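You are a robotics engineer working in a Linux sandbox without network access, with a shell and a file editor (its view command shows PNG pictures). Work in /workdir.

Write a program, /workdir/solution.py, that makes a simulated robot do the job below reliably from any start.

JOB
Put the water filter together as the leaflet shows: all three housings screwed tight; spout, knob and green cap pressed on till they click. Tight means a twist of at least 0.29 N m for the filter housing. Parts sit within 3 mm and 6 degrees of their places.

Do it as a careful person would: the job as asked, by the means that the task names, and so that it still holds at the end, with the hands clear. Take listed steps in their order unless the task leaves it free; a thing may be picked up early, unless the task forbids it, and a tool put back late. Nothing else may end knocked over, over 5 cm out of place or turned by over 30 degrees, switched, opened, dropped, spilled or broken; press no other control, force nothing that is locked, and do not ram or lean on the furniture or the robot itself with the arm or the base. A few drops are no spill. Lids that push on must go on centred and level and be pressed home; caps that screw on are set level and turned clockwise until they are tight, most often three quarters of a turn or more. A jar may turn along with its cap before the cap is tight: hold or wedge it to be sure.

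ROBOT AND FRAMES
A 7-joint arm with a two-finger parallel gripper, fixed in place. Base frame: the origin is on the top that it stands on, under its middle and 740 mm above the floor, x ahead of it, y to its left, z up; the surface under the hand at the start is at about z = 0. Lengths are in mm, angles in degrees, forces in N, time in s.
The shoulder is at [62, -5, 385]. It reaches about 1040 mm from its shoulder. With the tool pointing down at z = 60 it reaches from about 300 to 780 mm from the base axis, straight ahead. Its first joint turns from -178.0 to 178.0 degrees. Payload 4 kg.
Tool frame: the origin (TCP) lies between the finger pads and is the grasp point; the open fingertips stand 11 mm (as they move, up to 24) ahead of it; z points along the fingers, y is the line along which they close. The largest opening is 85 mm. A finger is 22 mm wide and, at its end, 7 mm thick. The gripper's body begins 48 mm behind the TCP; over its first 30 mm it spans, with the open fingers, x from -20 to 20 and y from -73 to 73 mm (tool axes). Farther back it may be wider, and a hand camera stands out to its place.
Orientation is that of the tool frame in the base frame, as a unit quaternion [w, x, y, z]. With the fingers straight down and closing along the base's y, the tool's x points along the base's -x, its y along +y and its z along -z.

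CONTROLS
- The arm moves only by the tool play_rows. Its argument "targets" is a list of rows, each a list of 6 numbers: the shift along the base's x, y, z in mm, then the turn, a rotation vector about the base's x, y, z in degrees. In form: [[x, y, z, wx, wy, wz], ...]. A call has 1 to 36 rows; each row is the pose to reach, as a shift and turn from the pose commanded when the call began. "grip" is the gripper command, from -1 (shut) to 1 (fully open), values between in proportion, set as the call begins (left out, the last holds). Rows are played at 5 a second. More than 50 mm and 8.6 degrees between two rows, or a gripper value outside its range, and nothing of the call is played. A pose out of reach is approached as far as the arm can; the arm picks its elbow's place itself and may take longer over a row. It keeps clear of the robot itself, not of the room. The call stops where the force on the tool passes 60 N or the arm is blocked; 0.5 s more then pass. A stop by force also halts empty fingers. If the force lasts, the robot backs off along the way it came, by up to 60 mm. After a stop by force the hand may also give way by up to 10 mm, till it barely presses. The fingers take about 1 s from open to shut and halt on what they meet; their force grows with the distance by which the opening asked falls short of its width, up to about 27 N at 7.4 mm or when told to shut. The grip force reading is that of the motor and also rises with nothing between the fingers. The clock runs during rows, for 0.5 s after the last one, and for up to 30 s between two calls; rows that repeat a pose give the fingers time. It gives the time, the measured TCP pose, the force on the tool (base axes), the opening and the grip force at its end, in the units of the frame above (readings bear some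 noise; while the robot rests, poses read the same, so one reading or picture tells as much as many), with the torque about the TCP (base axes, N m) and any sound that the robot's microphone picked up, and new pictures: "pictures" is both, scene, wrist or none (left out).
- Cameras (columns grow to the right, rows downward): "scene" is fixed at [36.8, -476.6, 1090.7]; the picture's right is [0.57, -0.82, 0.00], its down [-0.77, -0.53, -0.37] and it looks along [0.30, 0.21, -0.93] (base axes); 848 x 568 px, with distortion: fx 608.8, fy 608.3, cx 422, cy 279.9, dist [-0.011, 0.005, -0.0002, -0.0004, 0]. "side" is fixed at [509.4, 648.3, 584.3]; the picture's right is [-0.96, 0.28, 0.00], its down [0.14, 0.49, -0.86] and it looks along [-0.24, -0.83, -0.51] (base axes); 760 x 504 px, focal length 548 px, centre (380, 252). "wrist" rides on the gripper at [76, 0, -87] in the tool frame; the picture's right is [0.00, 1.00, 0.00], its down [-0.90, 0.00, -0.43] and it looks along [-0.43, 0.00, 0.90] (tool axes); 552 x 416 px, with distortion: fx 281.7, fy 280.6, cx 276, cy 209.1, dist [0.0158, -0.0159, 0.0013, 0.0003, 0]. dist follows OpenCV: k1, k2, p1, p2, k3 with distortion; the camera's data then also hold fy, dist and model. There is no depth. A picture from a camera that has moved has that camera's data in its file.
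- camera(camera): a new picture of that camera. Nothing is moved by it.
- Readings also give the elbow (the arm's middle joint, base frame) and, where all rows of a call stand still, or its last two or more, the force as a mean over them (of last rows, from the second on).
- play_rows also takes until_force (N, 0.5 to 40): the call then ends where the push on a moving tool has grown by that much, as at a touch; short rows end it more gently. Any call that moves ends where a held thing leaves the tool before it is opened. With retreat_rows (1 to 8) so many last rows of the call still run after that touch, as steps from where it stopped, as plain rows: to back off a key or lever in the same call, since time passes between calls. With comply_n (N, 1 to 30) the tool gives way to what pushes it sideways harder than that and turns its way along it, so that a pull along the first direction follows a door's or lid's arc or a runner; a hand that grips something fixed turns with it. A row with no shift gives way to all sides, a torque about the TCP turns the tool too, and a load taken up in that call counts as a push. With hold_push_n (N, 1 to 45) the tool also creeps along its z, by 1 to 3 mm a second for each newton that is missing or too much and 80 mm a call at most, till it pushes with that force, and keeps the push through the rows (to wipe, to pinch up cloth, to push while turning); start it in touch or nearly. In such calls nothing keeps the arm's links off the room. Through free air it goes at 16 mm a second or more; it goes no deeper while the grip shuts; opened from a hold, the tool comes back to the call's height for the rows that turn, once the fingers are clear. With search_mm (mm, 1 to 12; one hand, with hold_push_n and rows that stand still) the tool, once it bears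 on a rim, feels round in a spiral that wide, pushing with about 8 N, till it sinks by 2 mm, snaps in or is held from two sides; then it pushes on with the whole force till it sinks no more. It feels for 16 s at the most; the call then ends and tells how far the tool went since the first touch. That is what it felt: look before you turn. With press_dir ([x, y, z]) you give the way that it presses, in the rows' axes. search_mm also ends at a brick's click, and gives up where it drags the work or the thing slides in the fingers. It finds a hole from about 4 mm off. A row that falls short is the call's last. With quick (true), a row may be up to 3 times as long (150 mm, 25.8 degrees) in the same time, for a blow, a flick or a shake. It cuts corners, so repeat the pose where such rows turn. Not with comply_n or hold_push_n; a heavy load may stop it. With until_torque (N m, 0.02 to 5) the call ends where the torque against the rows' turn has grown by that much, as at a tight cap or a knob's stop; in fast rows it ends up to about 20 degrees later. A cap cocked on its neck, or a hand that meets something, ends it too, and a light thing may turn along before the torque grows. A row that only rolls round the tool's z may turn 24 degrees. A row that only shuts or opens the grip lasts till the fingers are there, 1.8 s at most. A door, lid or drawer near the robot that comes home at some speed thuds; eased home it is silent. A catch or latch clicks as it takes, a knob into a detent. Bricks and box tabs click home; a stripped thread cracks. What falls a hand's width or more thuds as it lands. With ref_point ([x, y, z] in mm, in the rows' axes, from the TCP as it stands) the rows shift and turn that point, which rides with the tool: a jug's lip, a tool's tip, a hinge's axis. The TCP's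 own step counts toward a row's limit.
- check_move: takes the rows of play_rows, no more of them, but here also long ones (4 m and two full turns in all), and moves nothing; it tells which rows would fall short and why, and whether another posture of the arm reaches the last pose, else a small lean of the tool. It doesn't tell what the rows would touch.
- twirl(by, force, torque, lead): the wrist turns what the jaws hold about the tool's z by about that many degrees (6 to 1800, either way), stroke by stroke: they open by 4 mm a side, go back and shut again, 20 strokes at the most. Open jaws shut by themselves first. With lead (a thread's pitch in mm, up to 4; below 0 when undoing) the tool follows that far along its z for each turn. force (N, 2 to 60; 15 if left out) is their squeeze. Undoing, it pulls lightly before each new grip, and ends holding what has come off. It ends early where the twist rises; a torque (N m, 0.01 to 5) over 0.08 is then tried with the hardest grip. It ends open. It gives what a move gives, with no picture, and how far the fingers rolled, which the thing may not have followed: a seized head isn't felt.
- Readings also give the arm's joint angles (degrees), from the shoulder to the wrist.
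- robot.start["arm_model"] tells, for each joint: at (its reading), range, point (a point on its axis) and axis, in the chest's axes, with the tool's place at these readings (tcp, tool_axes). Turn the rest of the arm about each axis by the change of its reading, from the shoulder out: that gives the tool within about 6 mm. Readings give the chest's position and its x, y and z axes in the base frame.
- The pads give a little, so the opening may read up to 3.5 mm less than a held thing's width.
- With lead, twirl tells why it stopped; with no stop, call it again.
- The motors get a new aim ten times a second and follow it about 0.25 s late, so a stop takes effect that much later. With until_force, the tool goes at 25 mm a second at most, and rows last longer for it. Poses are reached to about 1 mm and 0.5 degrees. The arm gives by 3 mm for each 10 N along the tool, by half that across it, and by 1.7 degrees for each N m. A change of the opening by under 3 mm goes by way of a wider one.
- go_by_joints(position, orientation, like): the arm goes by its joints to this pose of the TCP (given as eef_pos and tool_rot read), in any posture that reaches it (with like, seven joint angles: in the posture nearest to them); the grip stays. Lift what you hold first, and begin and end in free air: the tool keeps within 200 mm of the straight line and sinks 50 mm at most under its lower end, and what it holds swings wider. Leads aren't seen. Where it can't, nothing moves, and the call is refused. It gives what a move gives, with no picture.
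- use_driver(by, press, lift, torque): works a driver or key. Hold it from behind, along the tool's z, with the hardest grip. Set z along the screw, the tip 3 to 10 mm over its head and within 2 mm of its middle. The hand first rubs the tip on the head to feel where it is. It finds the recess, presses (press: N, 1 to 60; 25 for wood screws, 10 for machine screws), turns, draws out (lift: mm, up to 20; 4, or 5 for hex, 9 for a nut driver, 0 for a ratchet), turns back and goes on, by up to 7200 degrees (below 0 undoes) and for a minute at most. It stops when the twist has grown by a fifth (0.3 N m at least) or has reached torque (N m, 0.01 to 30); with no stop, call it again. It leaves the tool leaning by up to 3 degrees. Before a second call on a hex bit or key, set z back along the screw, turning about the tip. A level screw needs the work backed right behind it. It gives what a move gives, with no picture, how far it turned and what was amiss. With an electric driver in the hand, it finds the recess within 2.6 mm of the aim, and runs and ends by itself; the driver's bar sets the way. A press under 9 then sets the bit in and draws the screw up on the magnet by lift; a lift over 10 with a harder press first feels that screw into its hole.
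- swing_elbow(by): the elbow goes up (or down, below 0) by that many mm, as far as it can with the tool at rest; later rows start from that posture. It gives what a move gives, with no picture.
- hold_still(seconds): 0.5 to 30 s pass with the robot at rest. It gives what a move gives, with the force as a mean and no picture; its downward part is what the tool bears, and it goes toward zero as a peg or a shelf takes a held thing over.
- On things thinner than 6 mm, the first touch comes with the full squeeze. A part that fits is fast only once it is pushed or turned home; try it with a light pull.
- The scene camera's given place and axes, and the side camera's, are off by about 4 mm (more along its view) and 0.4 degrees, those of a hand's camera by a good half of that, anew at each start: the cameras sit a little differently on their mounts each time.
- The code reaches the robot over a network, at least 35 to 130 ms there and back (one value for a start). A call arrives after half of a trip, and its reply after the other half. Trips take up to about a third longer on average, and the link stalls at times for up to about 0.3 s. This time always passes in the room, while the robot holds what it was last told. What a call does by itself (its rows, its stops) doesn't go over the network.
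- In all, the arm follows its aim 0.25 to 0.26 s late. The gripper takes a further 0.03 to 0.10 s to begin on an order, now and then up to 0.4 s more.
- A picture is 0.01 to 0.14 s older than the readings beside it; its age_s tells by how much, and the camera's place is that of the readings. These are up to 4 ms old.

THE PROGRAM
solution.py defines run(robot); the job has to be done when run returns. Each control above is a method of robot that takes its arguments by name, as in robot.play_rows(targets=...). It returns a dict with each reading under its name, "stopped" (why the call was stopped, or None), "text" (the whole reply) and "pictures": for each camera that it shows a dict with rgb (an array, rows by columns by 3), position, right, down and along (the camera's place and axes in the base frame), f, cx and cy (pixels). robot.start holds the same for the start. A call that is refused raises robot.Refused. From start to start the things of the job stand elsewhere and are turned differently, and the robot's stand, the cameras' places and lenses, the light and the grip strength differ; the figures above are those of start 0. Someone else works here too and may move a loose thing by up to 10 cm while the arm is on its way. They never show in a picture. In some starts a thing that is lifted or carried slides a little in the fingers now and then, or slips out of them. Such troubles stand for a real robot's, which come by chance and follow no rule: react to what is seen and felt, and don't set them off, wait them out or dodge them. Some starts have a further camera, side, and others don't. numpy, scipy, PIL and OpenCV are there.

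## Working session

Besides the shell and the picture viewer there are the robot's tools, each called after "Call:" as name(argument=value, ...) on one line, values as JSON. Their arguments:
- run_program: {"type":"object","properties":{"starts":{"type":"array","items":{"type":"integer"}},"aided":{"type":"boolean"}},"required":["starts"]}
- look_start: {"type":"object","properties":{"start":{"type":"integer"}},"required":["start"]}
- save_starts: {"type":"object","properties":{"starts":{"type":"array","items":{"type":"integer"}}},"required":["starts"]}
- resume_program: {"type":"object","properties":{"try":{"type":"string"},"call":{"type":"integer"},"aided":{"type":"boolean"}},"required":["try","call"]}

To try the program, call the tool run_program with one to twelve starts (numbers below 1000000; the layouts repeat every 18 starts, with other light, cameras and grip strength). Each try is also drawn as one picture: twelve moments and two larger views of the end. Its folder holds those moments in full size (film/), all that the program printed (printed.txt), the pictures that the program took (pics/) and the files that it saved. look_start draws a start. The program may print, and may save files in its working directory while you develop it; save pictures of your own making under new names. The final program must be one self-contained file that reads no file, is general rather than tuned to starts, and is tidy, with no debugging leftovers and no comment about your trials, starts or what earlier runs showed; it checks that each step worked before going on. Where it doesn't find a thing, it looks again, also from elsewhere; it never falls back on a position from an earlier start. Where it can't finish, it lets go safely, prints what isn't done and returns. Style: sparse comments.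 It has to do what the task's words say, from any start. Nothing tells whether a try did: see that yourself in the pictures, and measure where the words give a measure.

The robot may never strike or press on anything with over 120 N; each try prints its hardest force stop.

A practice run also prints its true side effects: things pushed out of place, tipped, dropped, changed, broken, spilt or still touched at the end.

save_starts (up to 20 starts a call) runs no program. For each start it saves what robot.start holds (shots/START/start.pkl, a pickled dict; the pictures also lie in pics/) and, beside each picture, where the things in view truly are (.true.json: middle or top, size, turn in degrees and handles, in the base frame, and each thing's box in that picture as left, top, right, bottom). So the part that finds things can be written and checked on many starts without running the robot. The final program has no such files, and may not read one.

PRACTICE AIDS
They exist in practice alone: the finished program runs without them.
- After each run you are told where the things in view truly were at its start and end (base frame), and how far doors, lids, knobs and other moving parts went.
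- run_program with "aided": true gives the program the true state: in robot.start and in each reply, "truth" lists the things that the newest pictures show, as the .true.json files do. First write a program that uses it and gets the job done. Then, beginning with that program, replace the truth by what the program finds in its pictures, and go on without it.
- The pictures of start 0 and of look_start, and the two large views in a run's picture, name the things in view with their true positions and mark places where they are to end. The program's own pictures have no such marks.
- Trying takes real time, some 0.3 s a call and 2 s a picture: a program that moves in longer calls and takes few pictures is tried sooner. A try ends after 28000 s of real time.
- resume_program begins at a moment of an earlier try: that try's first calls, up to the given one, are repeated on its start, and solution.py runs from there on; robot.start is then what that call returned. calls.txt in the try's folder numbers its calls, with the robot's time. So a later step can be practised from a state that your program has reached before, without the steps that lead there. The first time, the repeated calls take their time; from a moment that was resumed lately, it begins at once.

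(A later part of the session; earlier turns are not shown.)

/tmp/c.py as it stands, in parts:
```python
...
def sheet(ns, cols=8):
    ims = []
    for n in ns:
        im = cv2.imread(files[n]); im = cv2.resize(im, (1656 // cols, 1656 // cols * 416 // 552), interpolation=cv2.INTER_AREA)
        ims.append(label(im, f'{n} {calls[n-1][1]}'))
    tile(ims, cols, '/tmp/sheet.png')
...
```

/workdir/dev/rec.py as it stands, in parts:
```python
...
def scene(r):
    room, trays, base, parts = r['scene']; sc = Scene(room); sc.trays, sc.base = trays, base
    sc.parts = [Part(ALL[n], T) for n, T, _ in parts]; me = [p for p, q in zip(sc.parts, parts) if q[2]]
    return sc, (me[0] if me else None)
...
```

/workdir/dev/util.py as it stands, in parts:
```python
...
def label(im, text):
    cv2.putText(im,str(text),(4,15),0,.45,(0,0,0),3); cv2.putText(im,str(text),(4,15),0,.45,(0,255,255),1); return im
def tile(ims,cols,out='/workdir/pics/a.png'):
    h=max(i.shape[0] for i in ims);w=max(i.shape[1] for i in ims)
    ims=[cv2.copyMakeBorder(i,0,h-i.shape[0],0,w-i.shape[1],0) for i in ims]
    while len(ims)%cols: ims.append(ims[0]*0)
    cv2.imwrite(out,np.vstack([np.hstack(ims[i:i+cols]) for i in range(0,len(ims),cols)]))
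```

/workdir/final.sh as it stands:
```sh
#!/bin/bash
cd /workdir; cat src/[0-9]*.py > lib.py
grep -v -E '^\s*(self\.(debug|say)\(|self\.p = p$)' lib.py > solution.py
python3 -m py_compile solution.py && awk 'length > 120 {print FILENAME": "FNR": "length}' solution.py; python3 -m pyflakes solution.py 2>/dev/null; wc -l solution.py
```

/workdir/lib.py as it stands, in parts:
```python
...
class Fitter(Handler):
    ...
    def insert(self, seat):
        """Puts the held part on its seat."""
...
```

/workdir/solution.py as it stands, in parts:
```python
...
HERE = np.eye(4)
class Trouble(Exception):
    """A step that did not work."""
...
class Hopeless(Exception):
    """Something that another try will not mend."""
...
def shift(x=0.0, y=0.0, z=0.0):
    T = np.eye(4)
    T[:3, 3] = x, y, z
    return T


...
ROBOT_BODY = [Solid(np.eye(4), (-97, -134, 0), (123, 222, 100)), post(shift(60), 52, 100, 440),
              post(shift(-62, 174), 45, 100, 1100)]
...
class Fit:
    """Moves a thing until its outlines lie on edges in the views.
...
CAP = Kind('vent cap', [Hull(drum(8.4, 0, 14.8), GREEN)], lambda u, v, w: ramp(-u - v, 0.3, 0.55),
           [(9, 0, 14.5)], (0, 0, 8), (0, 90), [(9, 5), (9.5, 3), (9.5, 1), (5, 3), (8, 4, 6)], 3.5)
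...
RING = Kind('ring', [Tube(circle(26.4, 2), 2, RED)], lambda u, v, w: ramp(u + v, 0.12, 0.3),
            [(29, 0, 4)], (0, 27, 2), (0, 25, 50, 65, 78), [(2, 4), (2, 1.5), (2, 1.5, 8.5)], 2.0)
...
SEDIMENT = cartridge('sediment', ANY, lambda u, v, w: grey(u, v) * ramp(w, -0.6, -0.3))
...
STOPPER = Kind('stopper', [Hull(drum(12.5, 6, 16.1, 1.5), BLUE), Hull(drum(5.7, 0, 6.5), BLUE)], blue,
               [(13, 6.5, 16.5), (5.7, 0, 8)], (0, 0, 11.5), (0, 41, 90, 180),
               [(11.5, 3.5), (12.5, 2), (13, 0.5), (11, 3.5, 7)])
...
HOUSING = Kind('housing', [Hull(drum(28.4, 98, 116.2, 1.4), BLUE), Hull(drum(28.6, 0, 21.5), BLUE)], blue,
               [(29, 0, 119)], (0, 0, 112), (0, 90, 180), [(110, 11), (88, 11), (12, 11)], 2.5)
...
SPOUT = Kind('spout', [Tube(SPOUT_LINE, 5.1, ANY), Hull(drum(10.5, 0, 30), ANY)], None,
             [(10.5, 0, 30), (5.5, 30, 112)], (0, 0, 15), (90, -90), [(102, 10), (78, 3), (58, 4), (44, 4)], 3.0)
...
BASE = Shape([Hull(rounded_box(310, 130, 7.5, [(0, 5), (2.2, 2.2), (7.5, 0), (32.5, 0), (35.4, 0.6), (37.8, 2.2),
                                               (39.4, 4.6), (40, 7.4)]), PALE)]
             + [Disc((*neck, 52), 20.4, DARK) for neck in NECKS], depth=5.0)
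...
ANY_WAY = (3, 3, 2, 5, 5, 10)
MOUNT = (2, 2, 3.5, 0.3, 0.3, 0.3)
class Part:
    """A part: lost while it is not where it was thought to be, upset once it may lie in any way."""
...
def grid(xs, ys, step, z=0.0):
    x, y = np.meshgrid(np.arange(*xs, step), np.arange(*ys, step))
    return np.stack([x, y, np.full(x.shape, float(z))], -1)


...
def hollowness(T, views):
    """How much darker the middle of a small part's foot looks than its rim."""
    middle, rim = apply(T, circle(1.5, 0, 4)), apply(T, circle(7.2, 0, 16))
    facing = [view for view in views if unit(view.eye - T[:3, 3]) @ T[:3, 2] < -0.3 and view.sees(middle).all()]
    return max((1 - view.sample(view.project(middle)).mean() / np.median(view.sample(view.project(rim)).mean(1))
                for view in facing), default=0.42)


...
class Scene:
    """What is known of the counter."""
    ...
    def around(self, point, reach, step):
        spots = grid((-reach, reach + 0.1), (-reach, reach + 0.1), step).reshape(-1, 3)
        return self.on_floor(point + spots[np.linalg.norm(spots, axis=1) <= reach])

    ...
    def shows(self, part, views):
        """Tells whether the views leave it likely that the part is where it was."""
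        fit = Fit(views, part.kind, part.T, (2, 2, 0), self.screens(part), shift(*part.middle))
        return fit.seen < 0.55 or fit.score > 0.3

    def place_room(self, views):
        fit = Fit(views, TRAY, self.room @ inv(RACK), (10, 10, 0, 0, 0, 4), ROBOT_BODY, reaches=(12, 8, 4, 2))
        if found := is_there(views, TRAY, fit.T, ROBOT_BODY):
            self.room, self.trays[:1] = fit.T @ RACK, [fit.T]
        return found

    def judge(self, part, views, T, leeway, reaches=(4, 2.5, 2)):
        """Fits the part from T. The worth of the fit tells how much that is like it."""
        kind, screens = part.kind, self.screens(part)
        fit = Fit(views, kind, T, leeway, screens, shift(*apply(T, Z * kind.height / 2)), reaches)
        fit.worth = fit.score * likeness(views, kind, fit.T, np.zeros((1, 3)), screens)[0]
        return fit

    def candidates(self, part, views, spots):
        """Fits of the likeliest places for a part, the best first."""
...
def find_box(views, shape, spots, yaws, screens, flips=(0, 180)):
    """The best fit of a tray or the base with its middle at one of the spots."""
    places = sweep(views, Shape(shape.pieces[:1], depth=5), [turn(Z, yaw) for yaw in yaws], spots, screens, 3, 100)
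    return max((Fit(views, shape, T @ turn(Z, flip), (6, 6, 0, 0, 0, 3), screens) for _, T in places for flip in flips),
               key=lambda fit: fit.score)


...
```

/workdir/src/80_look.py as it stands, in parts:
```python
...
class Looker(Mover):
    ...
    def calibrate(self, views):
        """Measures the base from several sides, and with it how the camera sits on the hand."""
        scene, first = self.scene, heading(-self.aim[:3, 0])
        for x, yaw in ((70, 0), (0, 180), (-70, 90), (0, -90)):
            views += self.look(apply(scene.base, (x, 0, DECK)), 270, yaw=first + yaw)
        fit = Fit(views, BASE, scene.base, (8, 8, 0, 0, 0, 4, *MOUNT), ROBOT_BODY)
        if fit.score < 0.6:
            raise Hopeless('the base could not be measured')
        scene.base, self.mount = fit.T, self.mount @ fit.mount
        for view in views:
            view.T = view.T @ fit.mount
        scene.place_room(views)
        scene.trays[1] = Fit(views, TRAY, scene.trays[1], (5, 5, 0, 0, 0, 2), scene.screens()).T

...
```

```bash
cd /workdir && python3 - <<'E'
import glob, os, cv2, numpy as np
import sys; sys.path.insert(0,'/workdir')
from dev.util import label, tile
ims=[]
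for s, lo, hi in ((12607, .30, .47), (12610, .60, .76)):
    d=f'runs/056_start{s}'
    fs = sorted(glob.glob(d + '/pics/*_wrist.png'), key=lambda f: int(os.path.basename(f).split('_')[0]))
    sel = fs[int(lo*len(fs)):int(hi*len(fs))]
    sel = sel[-18:]
    for f in sel: ims.append(label(cv2.resize(cv2.imread(f),(276,208),interpolation=cv2.INTER_AREA), f'{s} {os.path.basename(f)[:3]}'))
tile(ims,6,'/tmp/sheet.png')
E
```

```text
(no output)
```

View /tmp/sheet.png

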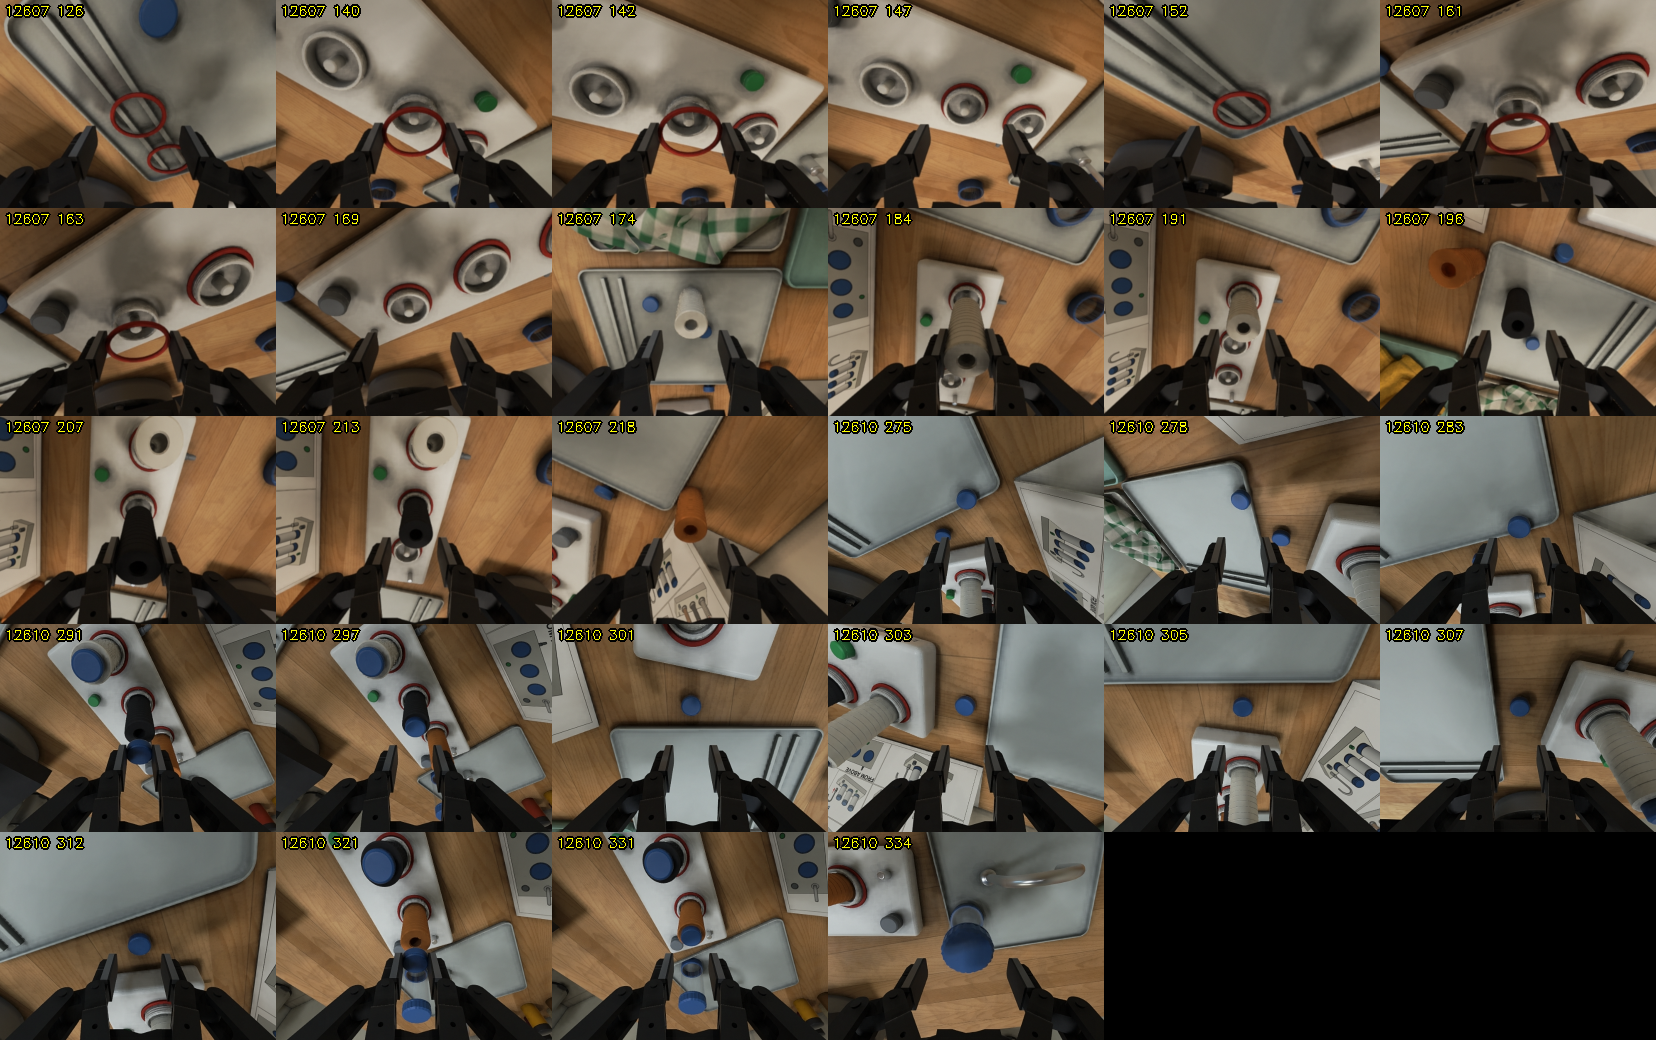

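```bash
cd /workdir && python3 - <<'E'
p='src/80_look.py'; s=open(p).read()
a="""        fit = Fit(views, BASE, scene.base, (8, 8, 0, 0, 0, 4, *MOUNT), ROBOT_BODY)
        if fit.score < 0.6:
            raise Hopeless('the base could not be measured')
"""
assert a in s
s=s.replace(a,"""        fit = Fit(views, BASE, scene.base, (8, 8, 0, 0, 0, 4, *MOUNT), ROBOT_BODY, reaches=(12, 10, 8, 6, 4, 3, 2.5, 2))
        if fit.score < 0.8:
            raise Trouble('the base could not be measured')
""")
open(p,'w').write(s)
E
./final.sh && diff old/final_056.py solution.py; cp solution.py old/final_057.py
cat > /tmp/c5.py <<'E'
import sys; sys.path.insert(0, '/workdir')
from solution import *
sc = Scene(HERE); sc.trays = [HERE, shift(0, -600)]; sc.base = shift(100, -300)
for kind in (SEDIMENT, RING, SPOUT, HOUSING, STOPPER, CAP):
    p = Part(kind, HERE, True); p.upset = True; sc.parts = [p]
    print(kind.name, sc.candidates(p, [], sc.around(np.zeros(3), 130, 3)), sc.shows(p, []), round(sc.judge(p, [], HERE, ANY_WAY).worth, 3))
print(find_box([], BASE, grid((-12, 13), (-12, 13), 6).reshape(-1, 3), [0, 4], ROBOT_BODY).score, sc.place_room([]), hollowness(HERE, []))
E
python3 /tmp/c5.py
```

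```text
1827 solution.py
949c949
<         for lean in part.leans:
---
>         for lean in part.leans if views else ():
1111,1113c1111,1113
<         fit = Fit(views, BASE, scene.base, (8, 8, 0, 0, 0, 4, *MOUNT), ROBOT_BODY)
<         if fit.score < 0.6:
<             raise Hopeless('the base could not be measured')
---
>         fit = Fit(views, BASE, scene.base, (8, 8, 0, 0, 0, 4, *MOUNT), ROBOT_BODY, reaches=(12, 10, 8, 6, 4, 3, 2.5, 2))
>         if fit.score < 0.8:
>             raise Trouble('the base could not be measured')
sediment cartridge [] True 0.0
ring [] True 0.0
spout [] True 0.0
housing [] True 0.0
stopper [] True 0.0
vent cap [] True 0.0
0.0 False 0.42
```

Call:
run_program(starts=[12612,12613,12614,12615,12616,12617])

```text
start 12612: the program ran to its end; ended at 1216 s after 412 calls; force stops 0; side effects: none; picture: runs/057_start12612/film.png
truly, at the start (base frame, mm): water filter base middle [361.0, -124.0, 29.0], turned -92.0 degrees; sealing ring middle [219.0, 276.0, 14.0], turned -90.0 degrees; sediment cartridge middle [561.0, 141.0, 46.0], turned -110.0 degrees; cartridge stopper middle [131.0, 344.0, 8.0], turned -107.0 degrees; sealing ring middle [219.0, 195.0, 14.0], turned -90.0 degrees; carbon cartridge middle [152.0, 18.0, 46.0], turned -135.0 degrees; cartridge stopper middle [335.0, 230.0, 12.0], turned 171.0 degrees; sealing ring middle [219.0, 114.0, 14.0], turned -90.0 degrees; mineral cartridge middle [428.0, 223.0, 50.0], turned 82.0 degrees; cartridge stopper middle [296.0, 303.0, 12.0], turned -138.0 degrees; filter housing middle [434.0, -633.0, 60.0], turned 158.0 degrees; filter housing middle [279.0, -674.0, 60.0], turned 116.0 degrees; filter housing middle [211.0, -441.0, 64.0], turned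 95.0 degrees; filter spout middle [305.0, -455.0, 74.0], turned -90.0 degrees; flow knob middle [411.0, -507.0, 14.0], turned -111.0 degrees; vent cap middle [245.0, -314.0, 7.0], turned -120.0 degrees
truly, at the end (base frame, mm): water filter base middle [361.0, -124.0, 29.0], turned -92.0 degrees; sealing ring middle [369.0, -16.0, 42.0], turned 96.0 degrees; sediment cartridge middle [370.0, -15.0, 86.0], turned -166.0 degrees; cartridge stopper middle [369.0, -16.0, 133.0], turned 113.0 degrees; sealing ring middle [367.0, -101.0, 42.0], turned -120.0 degrees; carbon cartridge middle [366.0, -103.0, 86.0], turned 153.0 degrees; cartridge stopper middle [363.0, -188.0, 133.0], turned 28.0 degrees; sealing ring middle [362.0, -188.0, 42.0], turned -142.0 degrees; mineral cartridge middle [364.0, -188.0, 86.0], turned -41.0 degrees; cartridge stopper middle [367.0, -103.0, 133.0], turned 80.0 degrees; filter housing middle [363.0, -188.0, 103.0], turned 127.0 degrees; filter housing middle [366.0, -102.0, 103.0], turned 112.0 degrees; filter housing middle [369.0, -16.0, 103.0], turned 123.0 degrees; filter spout middle [375.0, -278.0, 111.0], turned -92.0 degrees; flow knob middle [311.0, -244.0, 51.0], turned -151.0 degrees; vent cap middle [310.0, -57.0, 49.0], turned -78.0 degrees
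The water filter is put together.

start 12613: the program ran to its end; ended at 1168 s after 406 calls; force stops 0; side effects: none; picture: runs/057_start12613/film.png
truly, at the start (base frame, mm): water filter base middle [318.0, -116.0, 29.0], turned -130.0 degrees; sealing ring middle [562.0, 252.0, 14.0], turned -135.0 degrees; sediment cartridge middle [714.0, -47.0, 46.0], turned -90.0 degrees; cartridge stopper middle [661.0, 81.0, 12.0], turned 104.0 degrees; sealing ring middle [505.0, 195.0, 14.0], turned -135.0 degrees; carbon cartridge middle [565.0, 1.0, 50.0], turned -109.0 degrees; cartridge stopper middle [498.0, 432.0, 8.0], turned -119.0 degrees; sealing ring middle [448.0, 137.0, 14.0], turned -135.0 degrees; mineral cartridge middle [410.0, 85.0, 46.0], turned 52.0 degrees; cartridge stopper middle [520.0, -118.0, 8.0], turned -66.0 degrees; filter housing middle [-118.0, -391.0, 60.0], turned -64.0 degrees; filter housing middle [-146.0, -247.0, 60.0], turned -60.0 degrees; filter housing middle [311.0, -550.0, 60.0], turned 165.0 degrees; filter spout middle [106.0, -325.0, 74.0], turned -135.0 degrees; flow knob middle [69.0, -447.0, 14.0], turned -143.0 degrees; vent cap middle [115.0, -236.0, 11.0], turned 133.0 degrees
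truly, at the end (base frame, mm): water filter base middle [318.0, -116.0, 29.0], turned -130.0 degrees; sealing ring middle [280.0, -168.0, 42.0], turned -179.0 degrees; sediment cartridge middle [391.0, -35.0, 86.0], turned -20.0 degrees; cartridge stopper middle [391.0, -36.0, 133.0], turned 146.0 degrees; sealing ring middle [335.0, -102.0, 42.0], turned -149.0 degrees; carbon cartridge middle [336.0, -102.0, 86.0], turned -98.0 degrees; cartridge stopper middle [335.0, -102.0, 133.0], turned -124.0 degrees; sealing ring middle [391.0, -36.0, 42.0], turned -139.0 degrees; mineral cartridge middle [281.0, -168.0, 86.0], turned 52.0 degrees; cartridge stopper middle [280.0, -168.0, 133.0], turned -49.0 degrees; filter housing middle [391.0, -35.0, 103.0], turned -68.0 degrees; filter housing middle [281.0, -168.0, 103.0], turned 61.0 degrees; filter housing middle [336.0, -102.0, 103.0], turned 135.0 degrees; filter spout middle [236.0, -247.0, 111.0], turned -130.0 degrees; flow knob middle [205.0, -181.0, 51.0], turned -63.0 degrees; vent cap middle [318.0, -32.0, 47.0], turned 161.0 degrees
The water filter is put together.

start 12614: the program ran to its end; ended at 1291 s after 440 calls; force stops 0; side effects: none; picture: runs/057_start12614/film.png
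truly, at the start (base frame, mm): water filter base middle [331.0, 352.0, 29.0], turned 90.0 degrees; sealing ring middle [219.0, 776.0, 14.0], turned -90.0 degrees; sediment cartridge middle [386.0, 678.0, 50.0], turned 176.0 degrees; cartridge stopper middle [278.0, 620.0, 12.0], turned 13.0 degrees; sealing ring middle [219.0, 695.0, 14.0], turned -90.0 degrees; carbon cartridge middle [445.0, 345.0, 46.0], turned 179.0 degrees; cartridge stopper middle [456.0, 561.0, 9.0], turned 97.0 degrees; sealing ring middle [219.0, 614.0, 14.0], turned -90.0 degrees; mineral cartridge middle [561.0, 685.0, 46.0], turned 20.0 degrees; cartridge stopper middle [414.0, 607.0, 12.0], turned -79.0 degrees; filter housing middle [460.0, 55.0, 64.0], turned -98.0 degrees; filter housing middle [283.0, -96.0, 64.0], turned 91.0 degrees; filter housing middle [467.0, -23.0, 64.0], turned 80.0 degrees; filter spout middle [332.0, 9.0, 74.0], turned -98.0 degrees; flow knob middle [363.0, -80.0, 14.0], turned -27.0 degrees; vent cap middle [223.0, 358.0, 7.0], turned 78.0 degrees
truly, at the end (base frame, mm): water filter base middle [330.0, 352.0, 29.0], turned 90.0 degrees; sealing ring middle [326.0, 416.0, 42.0], turned -41.0 degrees; sediment cartridge middle [325.0, 244.0, 86.0], turned -125.0 degrees; cartridge stopper middle [325.0, 330.0, 133.0], turned 43.0 degrees; sealing ring middle [326.0, 243.0, 42.0], turned -31.0 degrees; carbon cartridge middle [325.0, 330.0, 86.0], turned 149.0 degrees; cartridge stopper middle [326.0, 416.0, 133.0], turned 53.0 degrees; sealing ring middle [325.0, 330.0, 42.0], turned -69.0 degrees; mineral cartridge middle [326.0, 416.0, 86.0], turned 79.0 degrees; cartridge stopper middle [326.0, 244.0, 133.0], turned -40.0 degrees; filter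 housing middle [325.0, 244.0, 103.0], turned -38.0 degrees; filter housing middle [326.0, 416.0, 103.0], turned 164.0 degrees; filter housing middle [326.0, 330.0, 103.0], turned 124.0 degrees; filter spout middle [310.0, 505.0, 111.0], turned 90.0 degrees; flow knob middle [376.0, 473.0, 51.0], turned -24.0 degrees; vent cap middle [383.0, 286.0, 47.0], turned 40.0 degrees
Trying again, as the vent cap is not where it was.
The water filter is put together.

start 12615: the program ran to its end; ended at 1415 s after 488 calls; force stops 0; side effects: none; picture: runs/057_start12615/film.png
truly, at the start (base frame, mm): water filter base middle [325.0, 384.0, 29.0], turned -91.0 degrees; sealing ring middle [219.0, 776.0, 14.0], turned -90.0 degrees; sediment cartridge middle [442.0, 490.0, 46.0], turned -121.0 degrees; cartridge stopper middle [299.0, 746.0, 12.0], turned 1.0 degrees; sealing ring middle [219.0, 695.0, 14.0], turned -90.0 degrees; carbon cartridge middle [375.0, 621.0, 50.0], turned -17.0 degrees; cartridge stopper middle [176.0, 384.0, 8.0], turned -166.0 degrees; sealing ring middle [219.0, 614.0, 14.0], turned -90.0 degrees; mineral cartridge middle [456.0, 742.0, 50.0], turned 5.0 degrees; cartridge stopper middle [292.0, 579.0, 13.0], turned -35.0 degrees; filter housing middle [425.0, 109.0, 64.0], turned -90.0 degrees; filter housing middle [462.0, -139.0, 60.0], turned 103.0 degrees; filter housing middle [294.0, -68.0, 64.0], turned 13.0 degrees; filter spout middle [305.0, 45.0, 74.0], turned -90.0 degrees; flow knob middle [143.0, 217.0, 10.0], turned -76.0 degrees; vent cap middle [358.0, 31.0, 11.0], turned -28.0 degrees
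truly, at the end (base frame, mm): water filter base middle [323.0, 384.0, 29.0], turned -90.0 degrees; sealing ring middle [328.0, 320.0, 42.0], turned -51.0 degrees; sediment cartridge middle [327.0, 492.0, 86.0], turned -121.0 degrees; cartridge stopper middle [328.0, 406.0, 133.0], turned -68.0 degrees; sealing ring middle [327.0, 406.0, 42.0], turned -49.0 degrees; carbon cartridge middle [327.0, 406.0, 86.0], turned -77.0 degrees; cartridge stopper middle [328.0, 492.0, 133.0], turned 154.0 degrees; sealing ring middle [327.0, 492.0, 42.0], turned -89.0 degrees; mineral cartridge middle [327.0, 320.0, 86.0], turned 21.0 degrees; cartridge stopper middle [327.0, 321.0, 133.0], turned 70.0 degrees; filter housing middle [328.0, 491.0, 103.0], turned -22.0 degrees; filter housing middle [328.0, 405.0, 103.0], turned 88.0 degrees; filter housing middle [328.0, 319.0, 103.0], turned -11.0 degrees; filter spout middle [344.0, 230.0, 111.0], turned -90.0 degrees; flow knob middle [278.0, 262.0, 51.0], turned -107.0 degrees; vent cap middle [270.0, 449.0, 47.0], turned -18.0 degrees
Trying again, as the stopper did not go on.
The water filter is put together.

start 12616: the program ran to its end; ended at 1301 s after 459 calls; force stops 0; side effects: none; picture: runs/057_start12616/film.png
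truly, at the start (base frame, mm): water filter base middle [508.0, 12.0, 29.0], turned -142.0 degrees; sealing ring middle [704.0, 393.0, 14.0], turned -135.0 degrees; sediment cartridge middle [875.0, 162.0, 46.0], turned -176.0 degrees; cartridge stopper middle [653.0, 229.0, 12.0], turned 0.0 degrees; sealing ring middle [646.0, 336.0, 14.0], turned -135.0 degrees; carbon cartridge middle [726.0, 289.0, 50.0], turned 21.0 degrees; cartridge stopper middle [606.0, 485.0, 8.0], turned 95.0 degrees; sealing ring middle [589.0, 279.0, 14.0], turned -135.0 degrees; mineral cartridge middle [804.0, 217.0, 50.0], turned -60.0 degrees; cartridge stopper middle [371.0, 210.0, 8.0], turned 118.0 degrees; filter housing middle [378.0, -224.0, 64.0], turned -135.0 degrees; filter housing middle [410.0, -471.0, 60.0], turned -140.0 degrees; filter housing middle [77.0, -307.0, 60.0], turned 111.0 degrees; filter spout middle [247.0, -184.0, 74.0], turned -135.0 degrees; flow knob middle [337.0, -153.0, 14.0], turned 165.0 degrees; vent cap middle [380.0, 84.0, 7.0], turned 43.0 degrees
truly, at the end (base frame, mm): water filter base middle [508.0, 12.0, 29.0], turned -143.0 degrees; sealing ring middle [460.0, -31.0, 42.0], turned -94.0 degrees; sediment cartridge middle [597.0, 74.0, 86.0], turned 131.0 degrees; cartridge stopper middle [460.0, -30.0, 133.0], turned 7.0 degrees; sealing ring middle [528.0, 21.0, 42.0], turned -172.0 degrees; carbon cartridge middle [529.0, 21.0, 86.0], turned -62.0 degrees; cartridge stopper middle [529.0, 21.0, 133.0], turned 1.0 degrees; sealing ring middle [596.0, 73.0, 42.0], turned -144.0 degrees; mineral cartridge middle [459.0, -30.0, 86.0], turned -153.0 degrees; cartridge stopper middle [597.0, 73.0, 133.0], turned 105.0 degrees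; filter housing middle [597.0, 73.0, 103.0], turned -138.0 degrees; filter housing middle [528.0, 21.0, 103.0], turned -104.0 degrees; filter housing middle [460.0, -31.0, 103.0], turned -169.0 degrees; filter spout middle [398.0, -97.0, 111.0], turned -143.0 degrees; flow knob middle [383.0, -26.0, 51.0], turned 15.0 degrees; vent cap middle [527.0, 94.0, 47.0], turned 40.0 degrees
Trying again, as the knob is not where it was.
The water filter is put together.

start 12617: the program ran to its end; ended at 1475 s after 479 calls; force stops 0; side effects: none; picture: runs/057_start12617/film.png
truly, at the start (base frame, mm): water filter base middle [282.0, -106.0, 29.0], turned -79.0 degrees; sealing ring middle [169.0, 326.0, 14.0], turned -90.0 degrees; sediment cartridge middle [351.0, 142.0, 50.0], turned 24.0 degrees; cartridge stopper middle [236.0, 277.0, 12.0], turned -117.0 degrees; sealing ring middle [169.0, 245.0, 14.0], turned -90.0 degrees; carbon cartridge middle [369.0, 303.0, 50.0], turned -7.0 degrees; cartridge stopper middle [472.0, 180.0, 8.0], turned 26.0 degrees; sealing ring middle [169.0, 164.0, 14.0], turned -90.0 degrees; mineral cartridge middle [61.0, 343.0, 46.0], turned 7.0 degrees; cartridge stopper middle [233.0, 329.0, 12.0], turned 31.0 degrees; filter housing middle [357.0, -380.0, 64.0], turned 19.0 degrees; filter housing middle [183.0, -619.0, 60.0], turned 152.0 degrees; filter housing middle [568.0, -368.0, 60.0], turned -178.0 degrees; filter spout middle [255.0, -405.0, 74.0], turned -90.0 degrees; flow knob middle [173.0, -353.0, 14.0], turned 92.0 degrees; vent cap middle [308.0, -487.0, 11.0], turned -88.0 degrees
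truly, at the end (base frame, mm): water filter base middle [320.0, -106.0, 29.0], turned -82.0 degrees; sealing ring middle [322.0, -84.0, 42.0], turned 137.0 degrees; sediment cartridge middle [311.0, 1.0, 86.0], turned -68.0 degrees; cartridge stopper middle [334.0, -169.0, 133.0], turned 120.0 degrees; sealing ring middle [311.0, 0.0, 42.0], turned 129.0 degrees; carbon cartridge middle [323.0, -84.0, 86.0], turned -77.0 degrees; cartridge stopper middle [323.0, -84.0, 133.0], turned -40.0 degrees; sealing ring middle [333.0, -170.0, 42.0], turned 165.0 degrees; mineral cartridge middle [333.0, -168.0, 86.0], turned -76.0 degrees; cartridge stopper middle [310.0, 0.0, 133.0], turned 19.0 degrees; filter housing middle [310.0, 1.0, 103.0], turned 35.0 degrees; filter housing middle [322.0, -84.0, 103.0], turned 178.0 degrees; filter housing middle [333.0, -169.0, 103.0], turned 176.0 degrees; filter spout middle [361.0, -256.0, 111.0], turned -82.0 degrees; flow knob middle [291.0, -233.0, 51.0], turned 138.0 degrees; vent cap middle [258.0, -49.0, 47.0], turned -59.0 degrees
Trying again, as a part slipped out of the fingers.
The water filter is put together.
```

Call:
run_program(starts=[14409,14402,14406,14408])

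```text
start 14409: the program ran to its end; ended at 1419 s after 487 calls; force stops 0; side effects: none; picture: runs/058_start14409/film.png
truly, at the start (base frame, mm): water filter base middle [310.0, -31.0, 29.0], turned 58.0 degrees; sealing ring middle [219.0, 376.0, 14.0], turned -90.0 degrees; sediment cartridge middle [596.0, 335.0, 46.0], turned -51.0 degrees; cartridge stopper middle [382.0, 186.0, 12.0], turned -18.0 degrees; sealing ring middle [219.0, 295.0, 14.0], turned -90.0 degrees; carbon cartridge middle [368.0, 339.0, 50.0], turned -13.0 degrees; cartridge stopper middle [445.0, 204.0, 12.0], turned -57.0 degrees; sealing ring middle [219.0, 214.0, 14.0], turned -90.0 degrees; mineral cartridge middle [294.0, 326.0, 50.0], turned 98.0 degrees; cartridge stopper middle [443.0, 372.0, 12.0], turned 94.0 degrees; filter housing middle [422.0, -277.0, 64.0], turned -102.0 degrees; filter housing middle [214.0, -297.0, 64.0], turned 57.0 degrees; filter housing middle [358.0, -373.0, 64.0], turned 94.0 degrees; filter spout middle [300.0, -330.0, 74.0], turned -90.0 degrees; flow knob middle [247.0, -373.0, 14.0], turned -139.0 degrees; vent cap middle [74.0, -254.0, 7.0], turned -47.0 degrees
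truly, at the end (base frame, mm): water filter base middle [327.0, -43.0, 29.0], turned 62.0 degrees; sealing ring middle [271.0, -136.0, 42.0], turned -150.0 degrees; sediment cartridge middle [272.0, -136.0, 86.0], turned -59.0 degrees; cartridge stopper middle [314.0, -60.0, 133.0], turned -118.0 degrees; sealing ring middle [352.0, 17.0, 42.0], turned -169.0 degrees; carbon cartridge middle [313.0, -60.0, 86.0], turned -81.0 degrees; cartridge stopper middle [353.0, 16.0, 133.0], turned -106.0 degrees; sealing ring middle [312.0, -59.0, 42.0], turned -168.0 degrees; mineral cartridge middle [353.0, 16.0, 86.0], turned 19.0 degrees; cartridge stopper middle [273.0, -135.0, 133.0], turned -49.0 degrees; filter housing middle [271.0, -136.0, 103.0], turned -135.0 degrees; filter housing middle [353.0, 16.0, 103.0], turned 126.0 degrees; filter housing middle [312.0, -60.0, 103.0], turned 155.0 degrees; filter spout middle [381.0, 102.0, 111.0], turned 62.0 degrees; flow knob middle [424.0, 43.0, 51.0], turned -118.0 degrees; vent cap middle [343.0, -125.0, 47.0], turned -35.0 degrees
Trying again, as the ring is held awkwardly.
Trying again, as a move ended early: the held thing left the tool; the commanded pose is now the measured one.
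Trying again, as the stopper is not where it was.
The water filter is put together.

start 14402: the program ran to its end; ended at 1787 s after 679 calls; force stops 0; side effects: none; picture: runs/058_start14402/film.png
truly, at the start (base frame, mm): water filter base middle [323.0, 131.0, 29.0], turned -96.0 degrees; sealing ring middle [219.0, 576.0, 14.0], turned -90.0 degrees; sediment cartridge middle [519.0, 492.0, 46.0], turned -57.0 degrees; cartridge stopper middle [540.0, 420.0, 8.0], turned -16.0 degrees; sealing ring middle [219.0, 495.0, 14.0], turned -90.0 degrees; carbon cartridge middle [404.0, 501.0, 50.0], turned -132.0 degrees; cartridge stopper middle [455.0, 215.0, 8.0], turned 155.0 degrees; sealing ring middle [219.0, 414.0, 14.0], turned -90.0 degrees; mineral cartridge middle [406.0, 589.0, 50.0], turned 123.0 degrees; cartridge stopper middle [70.0, 609.0, 8.0], turned -160.0 degrees; filter housing middle [372.0, -178.0, 64.0], turned 8.0 degrees; filter housing middle [540.0, -117.0, 60.0], turned -126.0 degrees; filter housing middle [383.0, -98.0, 64.0], turned -91.0 degrees; filter spout middle [305.0, -155.0, 74.0], turned -90.0 degrees; flow knob middle [257.0, -175.0, 14.0], turned -123.0 degrees; vent cap middle [252.0, -231.0, 11.0], turned -125.0 degrees
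truly, at the end (base frame, mm): water filter base middle [323.0, 131.0, 29.0], turned -96.0 degrees; sealing ring middle [321.0, 68.0, 42.0], turned -136.0 degrees; sediment cartridge middle [339.0, 239.0, 86.0], turned -133.0 degrees; cartridge stopper middle [329.0, 153.0, 133.0], turned -61.0 degrees; sealing ring middle [330.0, 152.0, 42.0], turned -115.0 degrees; carbon cartridge middle [330.0, 153.0, 86.0], turned 143.0 degrees; cartridge stopper middle [322.0, 68.0, 133.0], turned 119.0 degrees; sealing ring middle [339.0, 238.0, 42.0], turned -95.0 degrees; mineral cartridge middle [321.0, 67.0, 86.0], turned 47.0 degrees; cartridge stopper middle [339.0, 238.0, 133.0], turned -175.0 degrees; filter housing middle [329.0, 152.0, 103.0], turned 28.0 degrees; filter housing middle [321.0, 67.0, 103.0], turned -141.0 degrees; filter housing middle [338.0, 238.0, 103.0], turned -100.0 degrees; filter spout middle [328.0, -24.0, 111.0], turned -96.0 degrees; flow knob middle [265.0, 14.0, 51.0], turned 99.0 degrees; vent cap middle [276.0, 201.0, 47.0], turned -19.0 degrees
Trying again, as the knob is held awkwardly.
Trying again, as the knob is held awkwardly.
Trying again, as the knob is held awkwardly.
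Trying again, as the knob is held awkwardly.
Trying again, as the knob is held awkwardly.
Trying again, as the knob is held awkwardly.
Trying again, as the knob is held awkwardly.
Trying again, as the knob is held awkwardly.
Trying again, as the knob is held awkwardly.
Trying again, as the knob is held awkwardly.
The water filter is put together.

start 14406: the program ran to its end; ended at 1245 s after 408 calls; force stops 0; side effects: none; picture: runs/058_start14406/film.png
truly, at the start (base frame, mm): water filter base middle [277.0, 265.0, 29.0], turned 90.0 degrees; sealing ring middle [219.0, 676.0, 14.0], turned -90.0 degrees; sediment cartridge middle [390.0, 519.0, 50.0], turned -171.0 degrees; cartridge stopper middle [534.0, 634.0, 8.0], turned 105.0 degrees; sealing ring middle [219.0, 595.0, 14.0], turned -90.0 degrees; carbon cartridge middle [426.0, 281.0, 46.0], turned 163.0 degrees; cartridge stopper middle [375.0, 628.0, 12.0], turned 34.0 degrees; sealing ring middle [219.0, 514.0, 14.0], turned -90.0 degrees; mineral cartridge middle [13.0, 666.0, 46.0], turned 7.0 degrees; cartridge stopper middle [434.0, 578.0, 12.0], turned -71.0 degrees; filter housing middle [411.0, -25.0, 64.0], turned -171.0 degrees; filter housing middle [223.0, -172.0, 64.0], turned -102.0 degrees; filter housing middle [263.0, -255.0, 60.0], turned -11.0 degrees; filter spout middle [321.0, -79.0, 74.0], turned -88.0 degrees; flow knob middle [399.0, 81.0, 10.0], turned 175.0 degrees; vent cap middle [431.0, -132.0, 11.0], turned 44.0 degrees
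truly, at the end (base frame, mm): water filter base middle [273.0, 263.0, 29.0], turned 87.0 degrees; sealing ring middle [270.0, 327.0, 42.0], turned -171.0 degrees; sediment cartridge middle [264.0, 155.0, 86.0], turned 97.0 degrees; cartridge stopper middle [271.0, 327.0, 133.0], turned 43.0 degrees; sealing ring middle [267.0, 241.0, 42.0], turned -170.0 degrees; carbon cartridge middle [268.0, 242.0, 86.0], turned 151.0 degrees; cartridge stopper middle [267.0, 241.0, 133.0], turned -28.0 degrees; sealing ring middle [263.0, 155.0, 42.0], turned 127.0 degrees; mineral cartridge middle [271.0, 327.0, 86.0], turned -25.0 degrees; cartridge stopper middle [263.0, 155.0, 133.0], turned 177.0 degrees; filter housing middle [263.0, 155.0, 103.0], turned -174.0 degrees; filter housing middle [271.0, 327.0, 103.0], turned -117.0 degrees; filter housing middle [267.0, 241.0, 103.0], turned 3.0 degrees; filter spout middle [259.0, 417.0, 111.0], turned 88.0 degrees; flow knob middle [323.0, 383.0, 51.0], turned -117.0 degrees; vent cap middle [323.0, 196.0, 47.0], turned 142.0 degrees
The water filter is put together.

start 14408: the program ran to its end; ended at 1436 s after 483 calls; force stops 0; side effects: none; picture: runs/058_start14408/film.png
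truly, at the start (base frame, mm): water filter base middle [291.0, -81.0, 29.0], turned 96.0 degrees; sealing ring middle [219.0, 326.0, 14.0], turned -90.0 degrees; sediment cartridge middle [378.0, 248.0, 50.0], turned -169.0 degrees; cartridge stopper middle [349.0, 298.0, 12.0], turned -13.0 degrees; sealing ring middle [219.0, 245.0, 14.0], turned -90.0 degrees; carbon cartridge middle [418.0, -180.0, 46.0], turned -10.0 degrees; cartridge stopper middle [291.0, 192.0, 12.0], turned 69.0 degrees; sealing ring middle [219.0, 164.0, 14.0], turned -90.0 degrees; mineral cartridge middle [588.0, 217.0, 46.0], turned 2.0 degrees; cartridge stopper middle [367.0, 146.0, 12.0], turned -49.0 degrees; filter housing middle [551.0, -431.0, 60.0], turned 17.0 degrees; filter housing middle [426.0, -379.0, 64.0], turned 25.0 degrees; filter housing middle [575.0, -517.0, 60.0], turned -171.0 degrees; filter spout middle [294.0, -410.0, 74.0], turned -88.0 degrees; flow knob middle [118.0, -267.0, 10.0], turned -141.0 degrees; vent cap middle [231.0, -486.0, 11.0], turned 177.0 degrees
truly, at the end (base frame, mm): water filter base middle [322.0, -80.0, 29.0], turned 101.0 degrees; sealing ring middle [338.0, -188.0, 42.0], turned 51.0 degrees; sediment cartridge middle [338.0, -186.0, 86.0], turned 51.0 degrees; cartridge stopper middle [338.0, -187.0, 133.0], turned -132.0 degrees; sealing ring middle [322.0, -101.0, 42.0], turned -169.0 degrees; carbon cartridge middle [321.0, -102.0, 86.0], turned -89.0 degrees; cartridge stopper middle [321.0, -102.0, 133.0], turned 30.0 degrees; sealing ring middle [305.0, -16.0, 42.0], turned -169.0 degrees; mineral cartridge middle [306.0, -18.0, 86.0], turned 33.0 degrees; cartridge stopper middle [305.0, -18.0, 133.0], turned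 -109.0 degrees; filter housing middle [321.0, -102.0, 103.0], turned 107.0 degrees; filter housing middle [338.0, -187.0, 103.0], turned -6.0 degrees; filter housing middle [305.0, -18.0, 103.0], turned 79.0 degrees; filter spout middle [272.0, 67.0, 111.0], turned 101.0 degrees; flow knob middle [343.0, 49.0, 51.0], turned -60.0 degrees; vent cap middle [386.0, -133.0, 47.0], turned -89.0 degrees
The water filter is put together.
```

```bash
cd /workdir && cmp solution.py old/final_057.py && for d in runs/05[78]_start*; do cmp -s solution.py $d/solution.py && echo -n "same "; done; echo; grep -n -E "self\.(say|debug)|truth|open\(|pickle|sleep" solution.py; grep -n "slipped out" solution.py; python3 - <<'E'
import glob, os, cv2, numpy as np
import sys; sys.path.insert(0,'/workdir')
from dev.util import label, tile
ims=[]
for d in sorted(glob.glob('runs/05[78]_start*')):
    fs = sorted(glob.glob(d + '/pics/*_wrist.png'), key=lambda f: int(os.path.basename(f).split('_')[0]))
    ims.append(label(cv2.resize(cv2.imread(fs[-2]),(331,250),interpolation=cv2.INTER_AREA), d[-5:]))
tile(ims,5,'/tmp/ends.png')
ims=[]
for d in ('runs/057_start12617', 'runs/058_start14409'):
    calls = [l.split() for l in open(d + '/calls.txt')]
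    cams = [int(c[0]) for c in calls if c[3] == 'camera']
    fs = sorted((f for f in glob.glob(d + '/pics/*.png') if not os.path.basename(f).startswith('000')), key=lambda f: int(os.path.basename(f).split('_')[0]))
    files = dict(zip(cams, fs))
    for h in [int(c[0]) for c in calls if c[3] == 'hold_still']:
        ns = [n for n in cams if n < h][-2:] + [n for n in cams if n > h][:8]
        print(d, h, ns)
        ims += [label(cv2.resize(cv2.imread(files[n]),(331,250),interpolation=cv2.INTER_AREA), f'{d[-5:]} {n}') for n in ns]
tile(ims,5,'/tmp/sheet.png')
E
```

```text
same same same same same same same same same same 
300:            raise Trouble('a part slipped out of the fingers')
1373:            raise Trouble(f'the {kind.name} slipped out of the fingers')
runs/057_start12617 150 [138, 143, 154, 156, 159, 161, 164, 166, 173, 179]
runs/058_start14409 134 [120, 131, 139, 141, 143, 145, 147, 149, 151, 155]
```

View /tmp/ends.png

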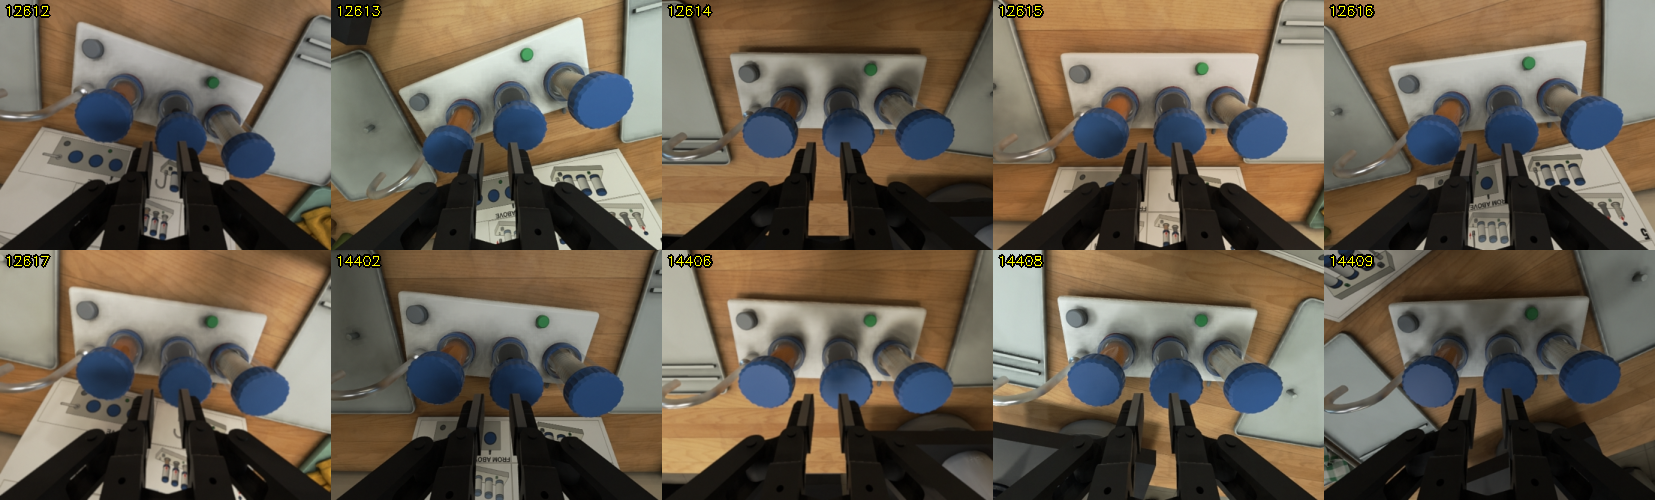

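View /tmp/sheet.png

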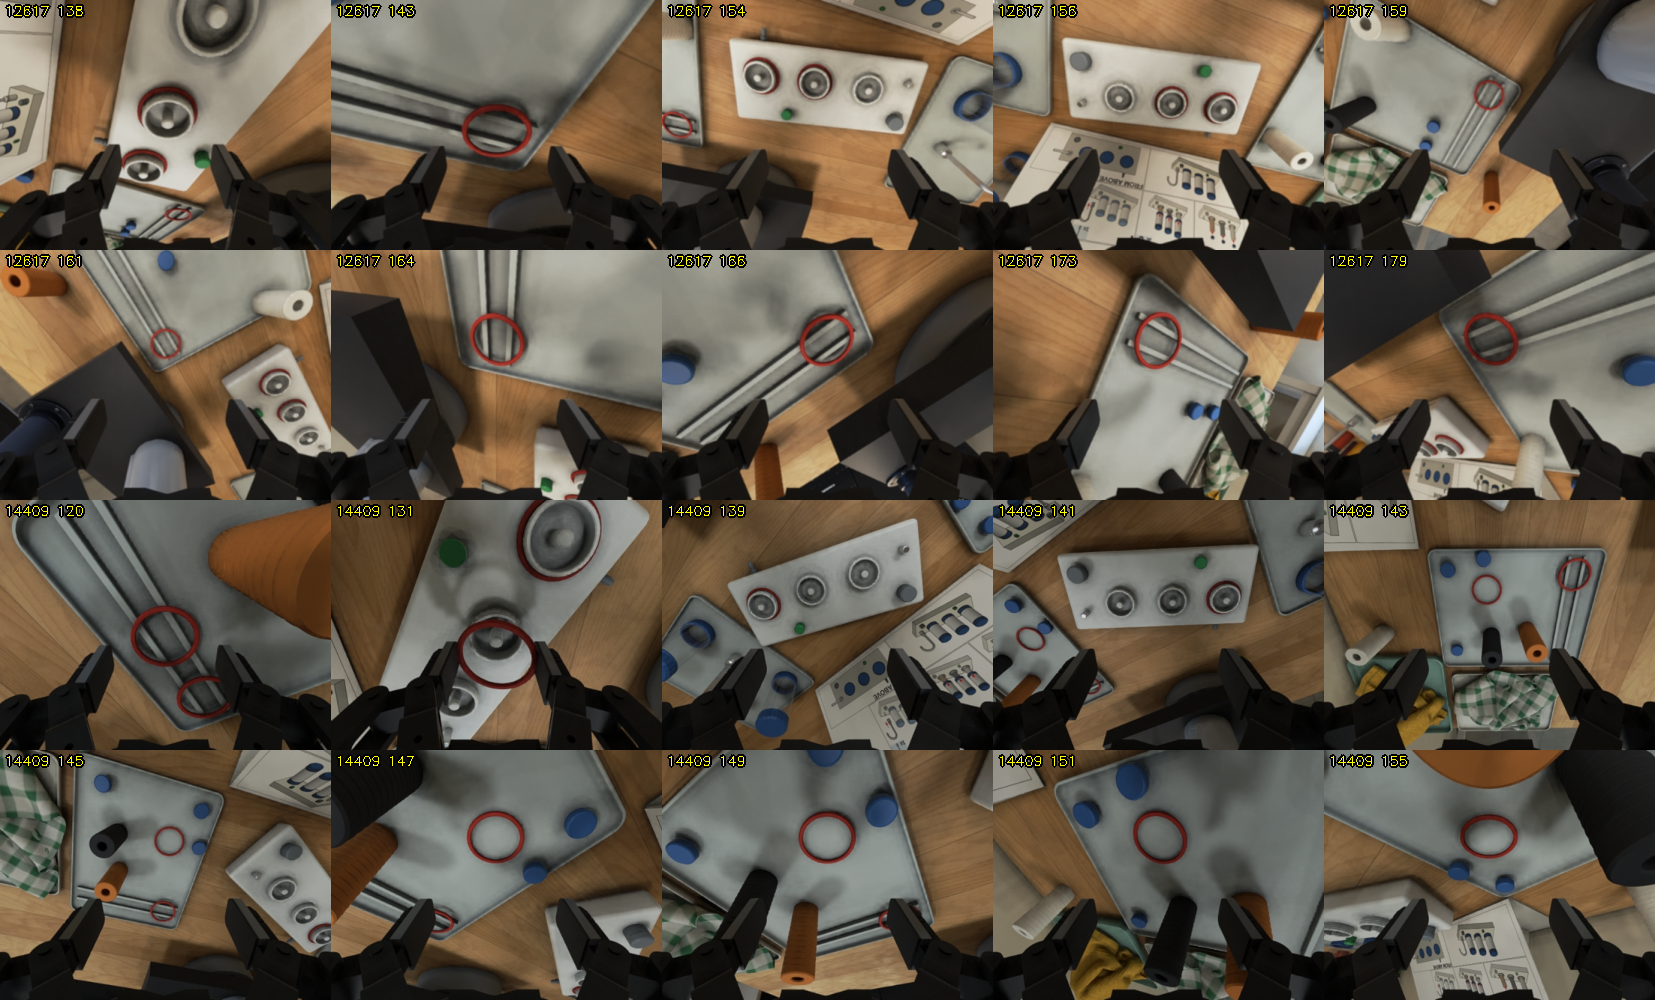

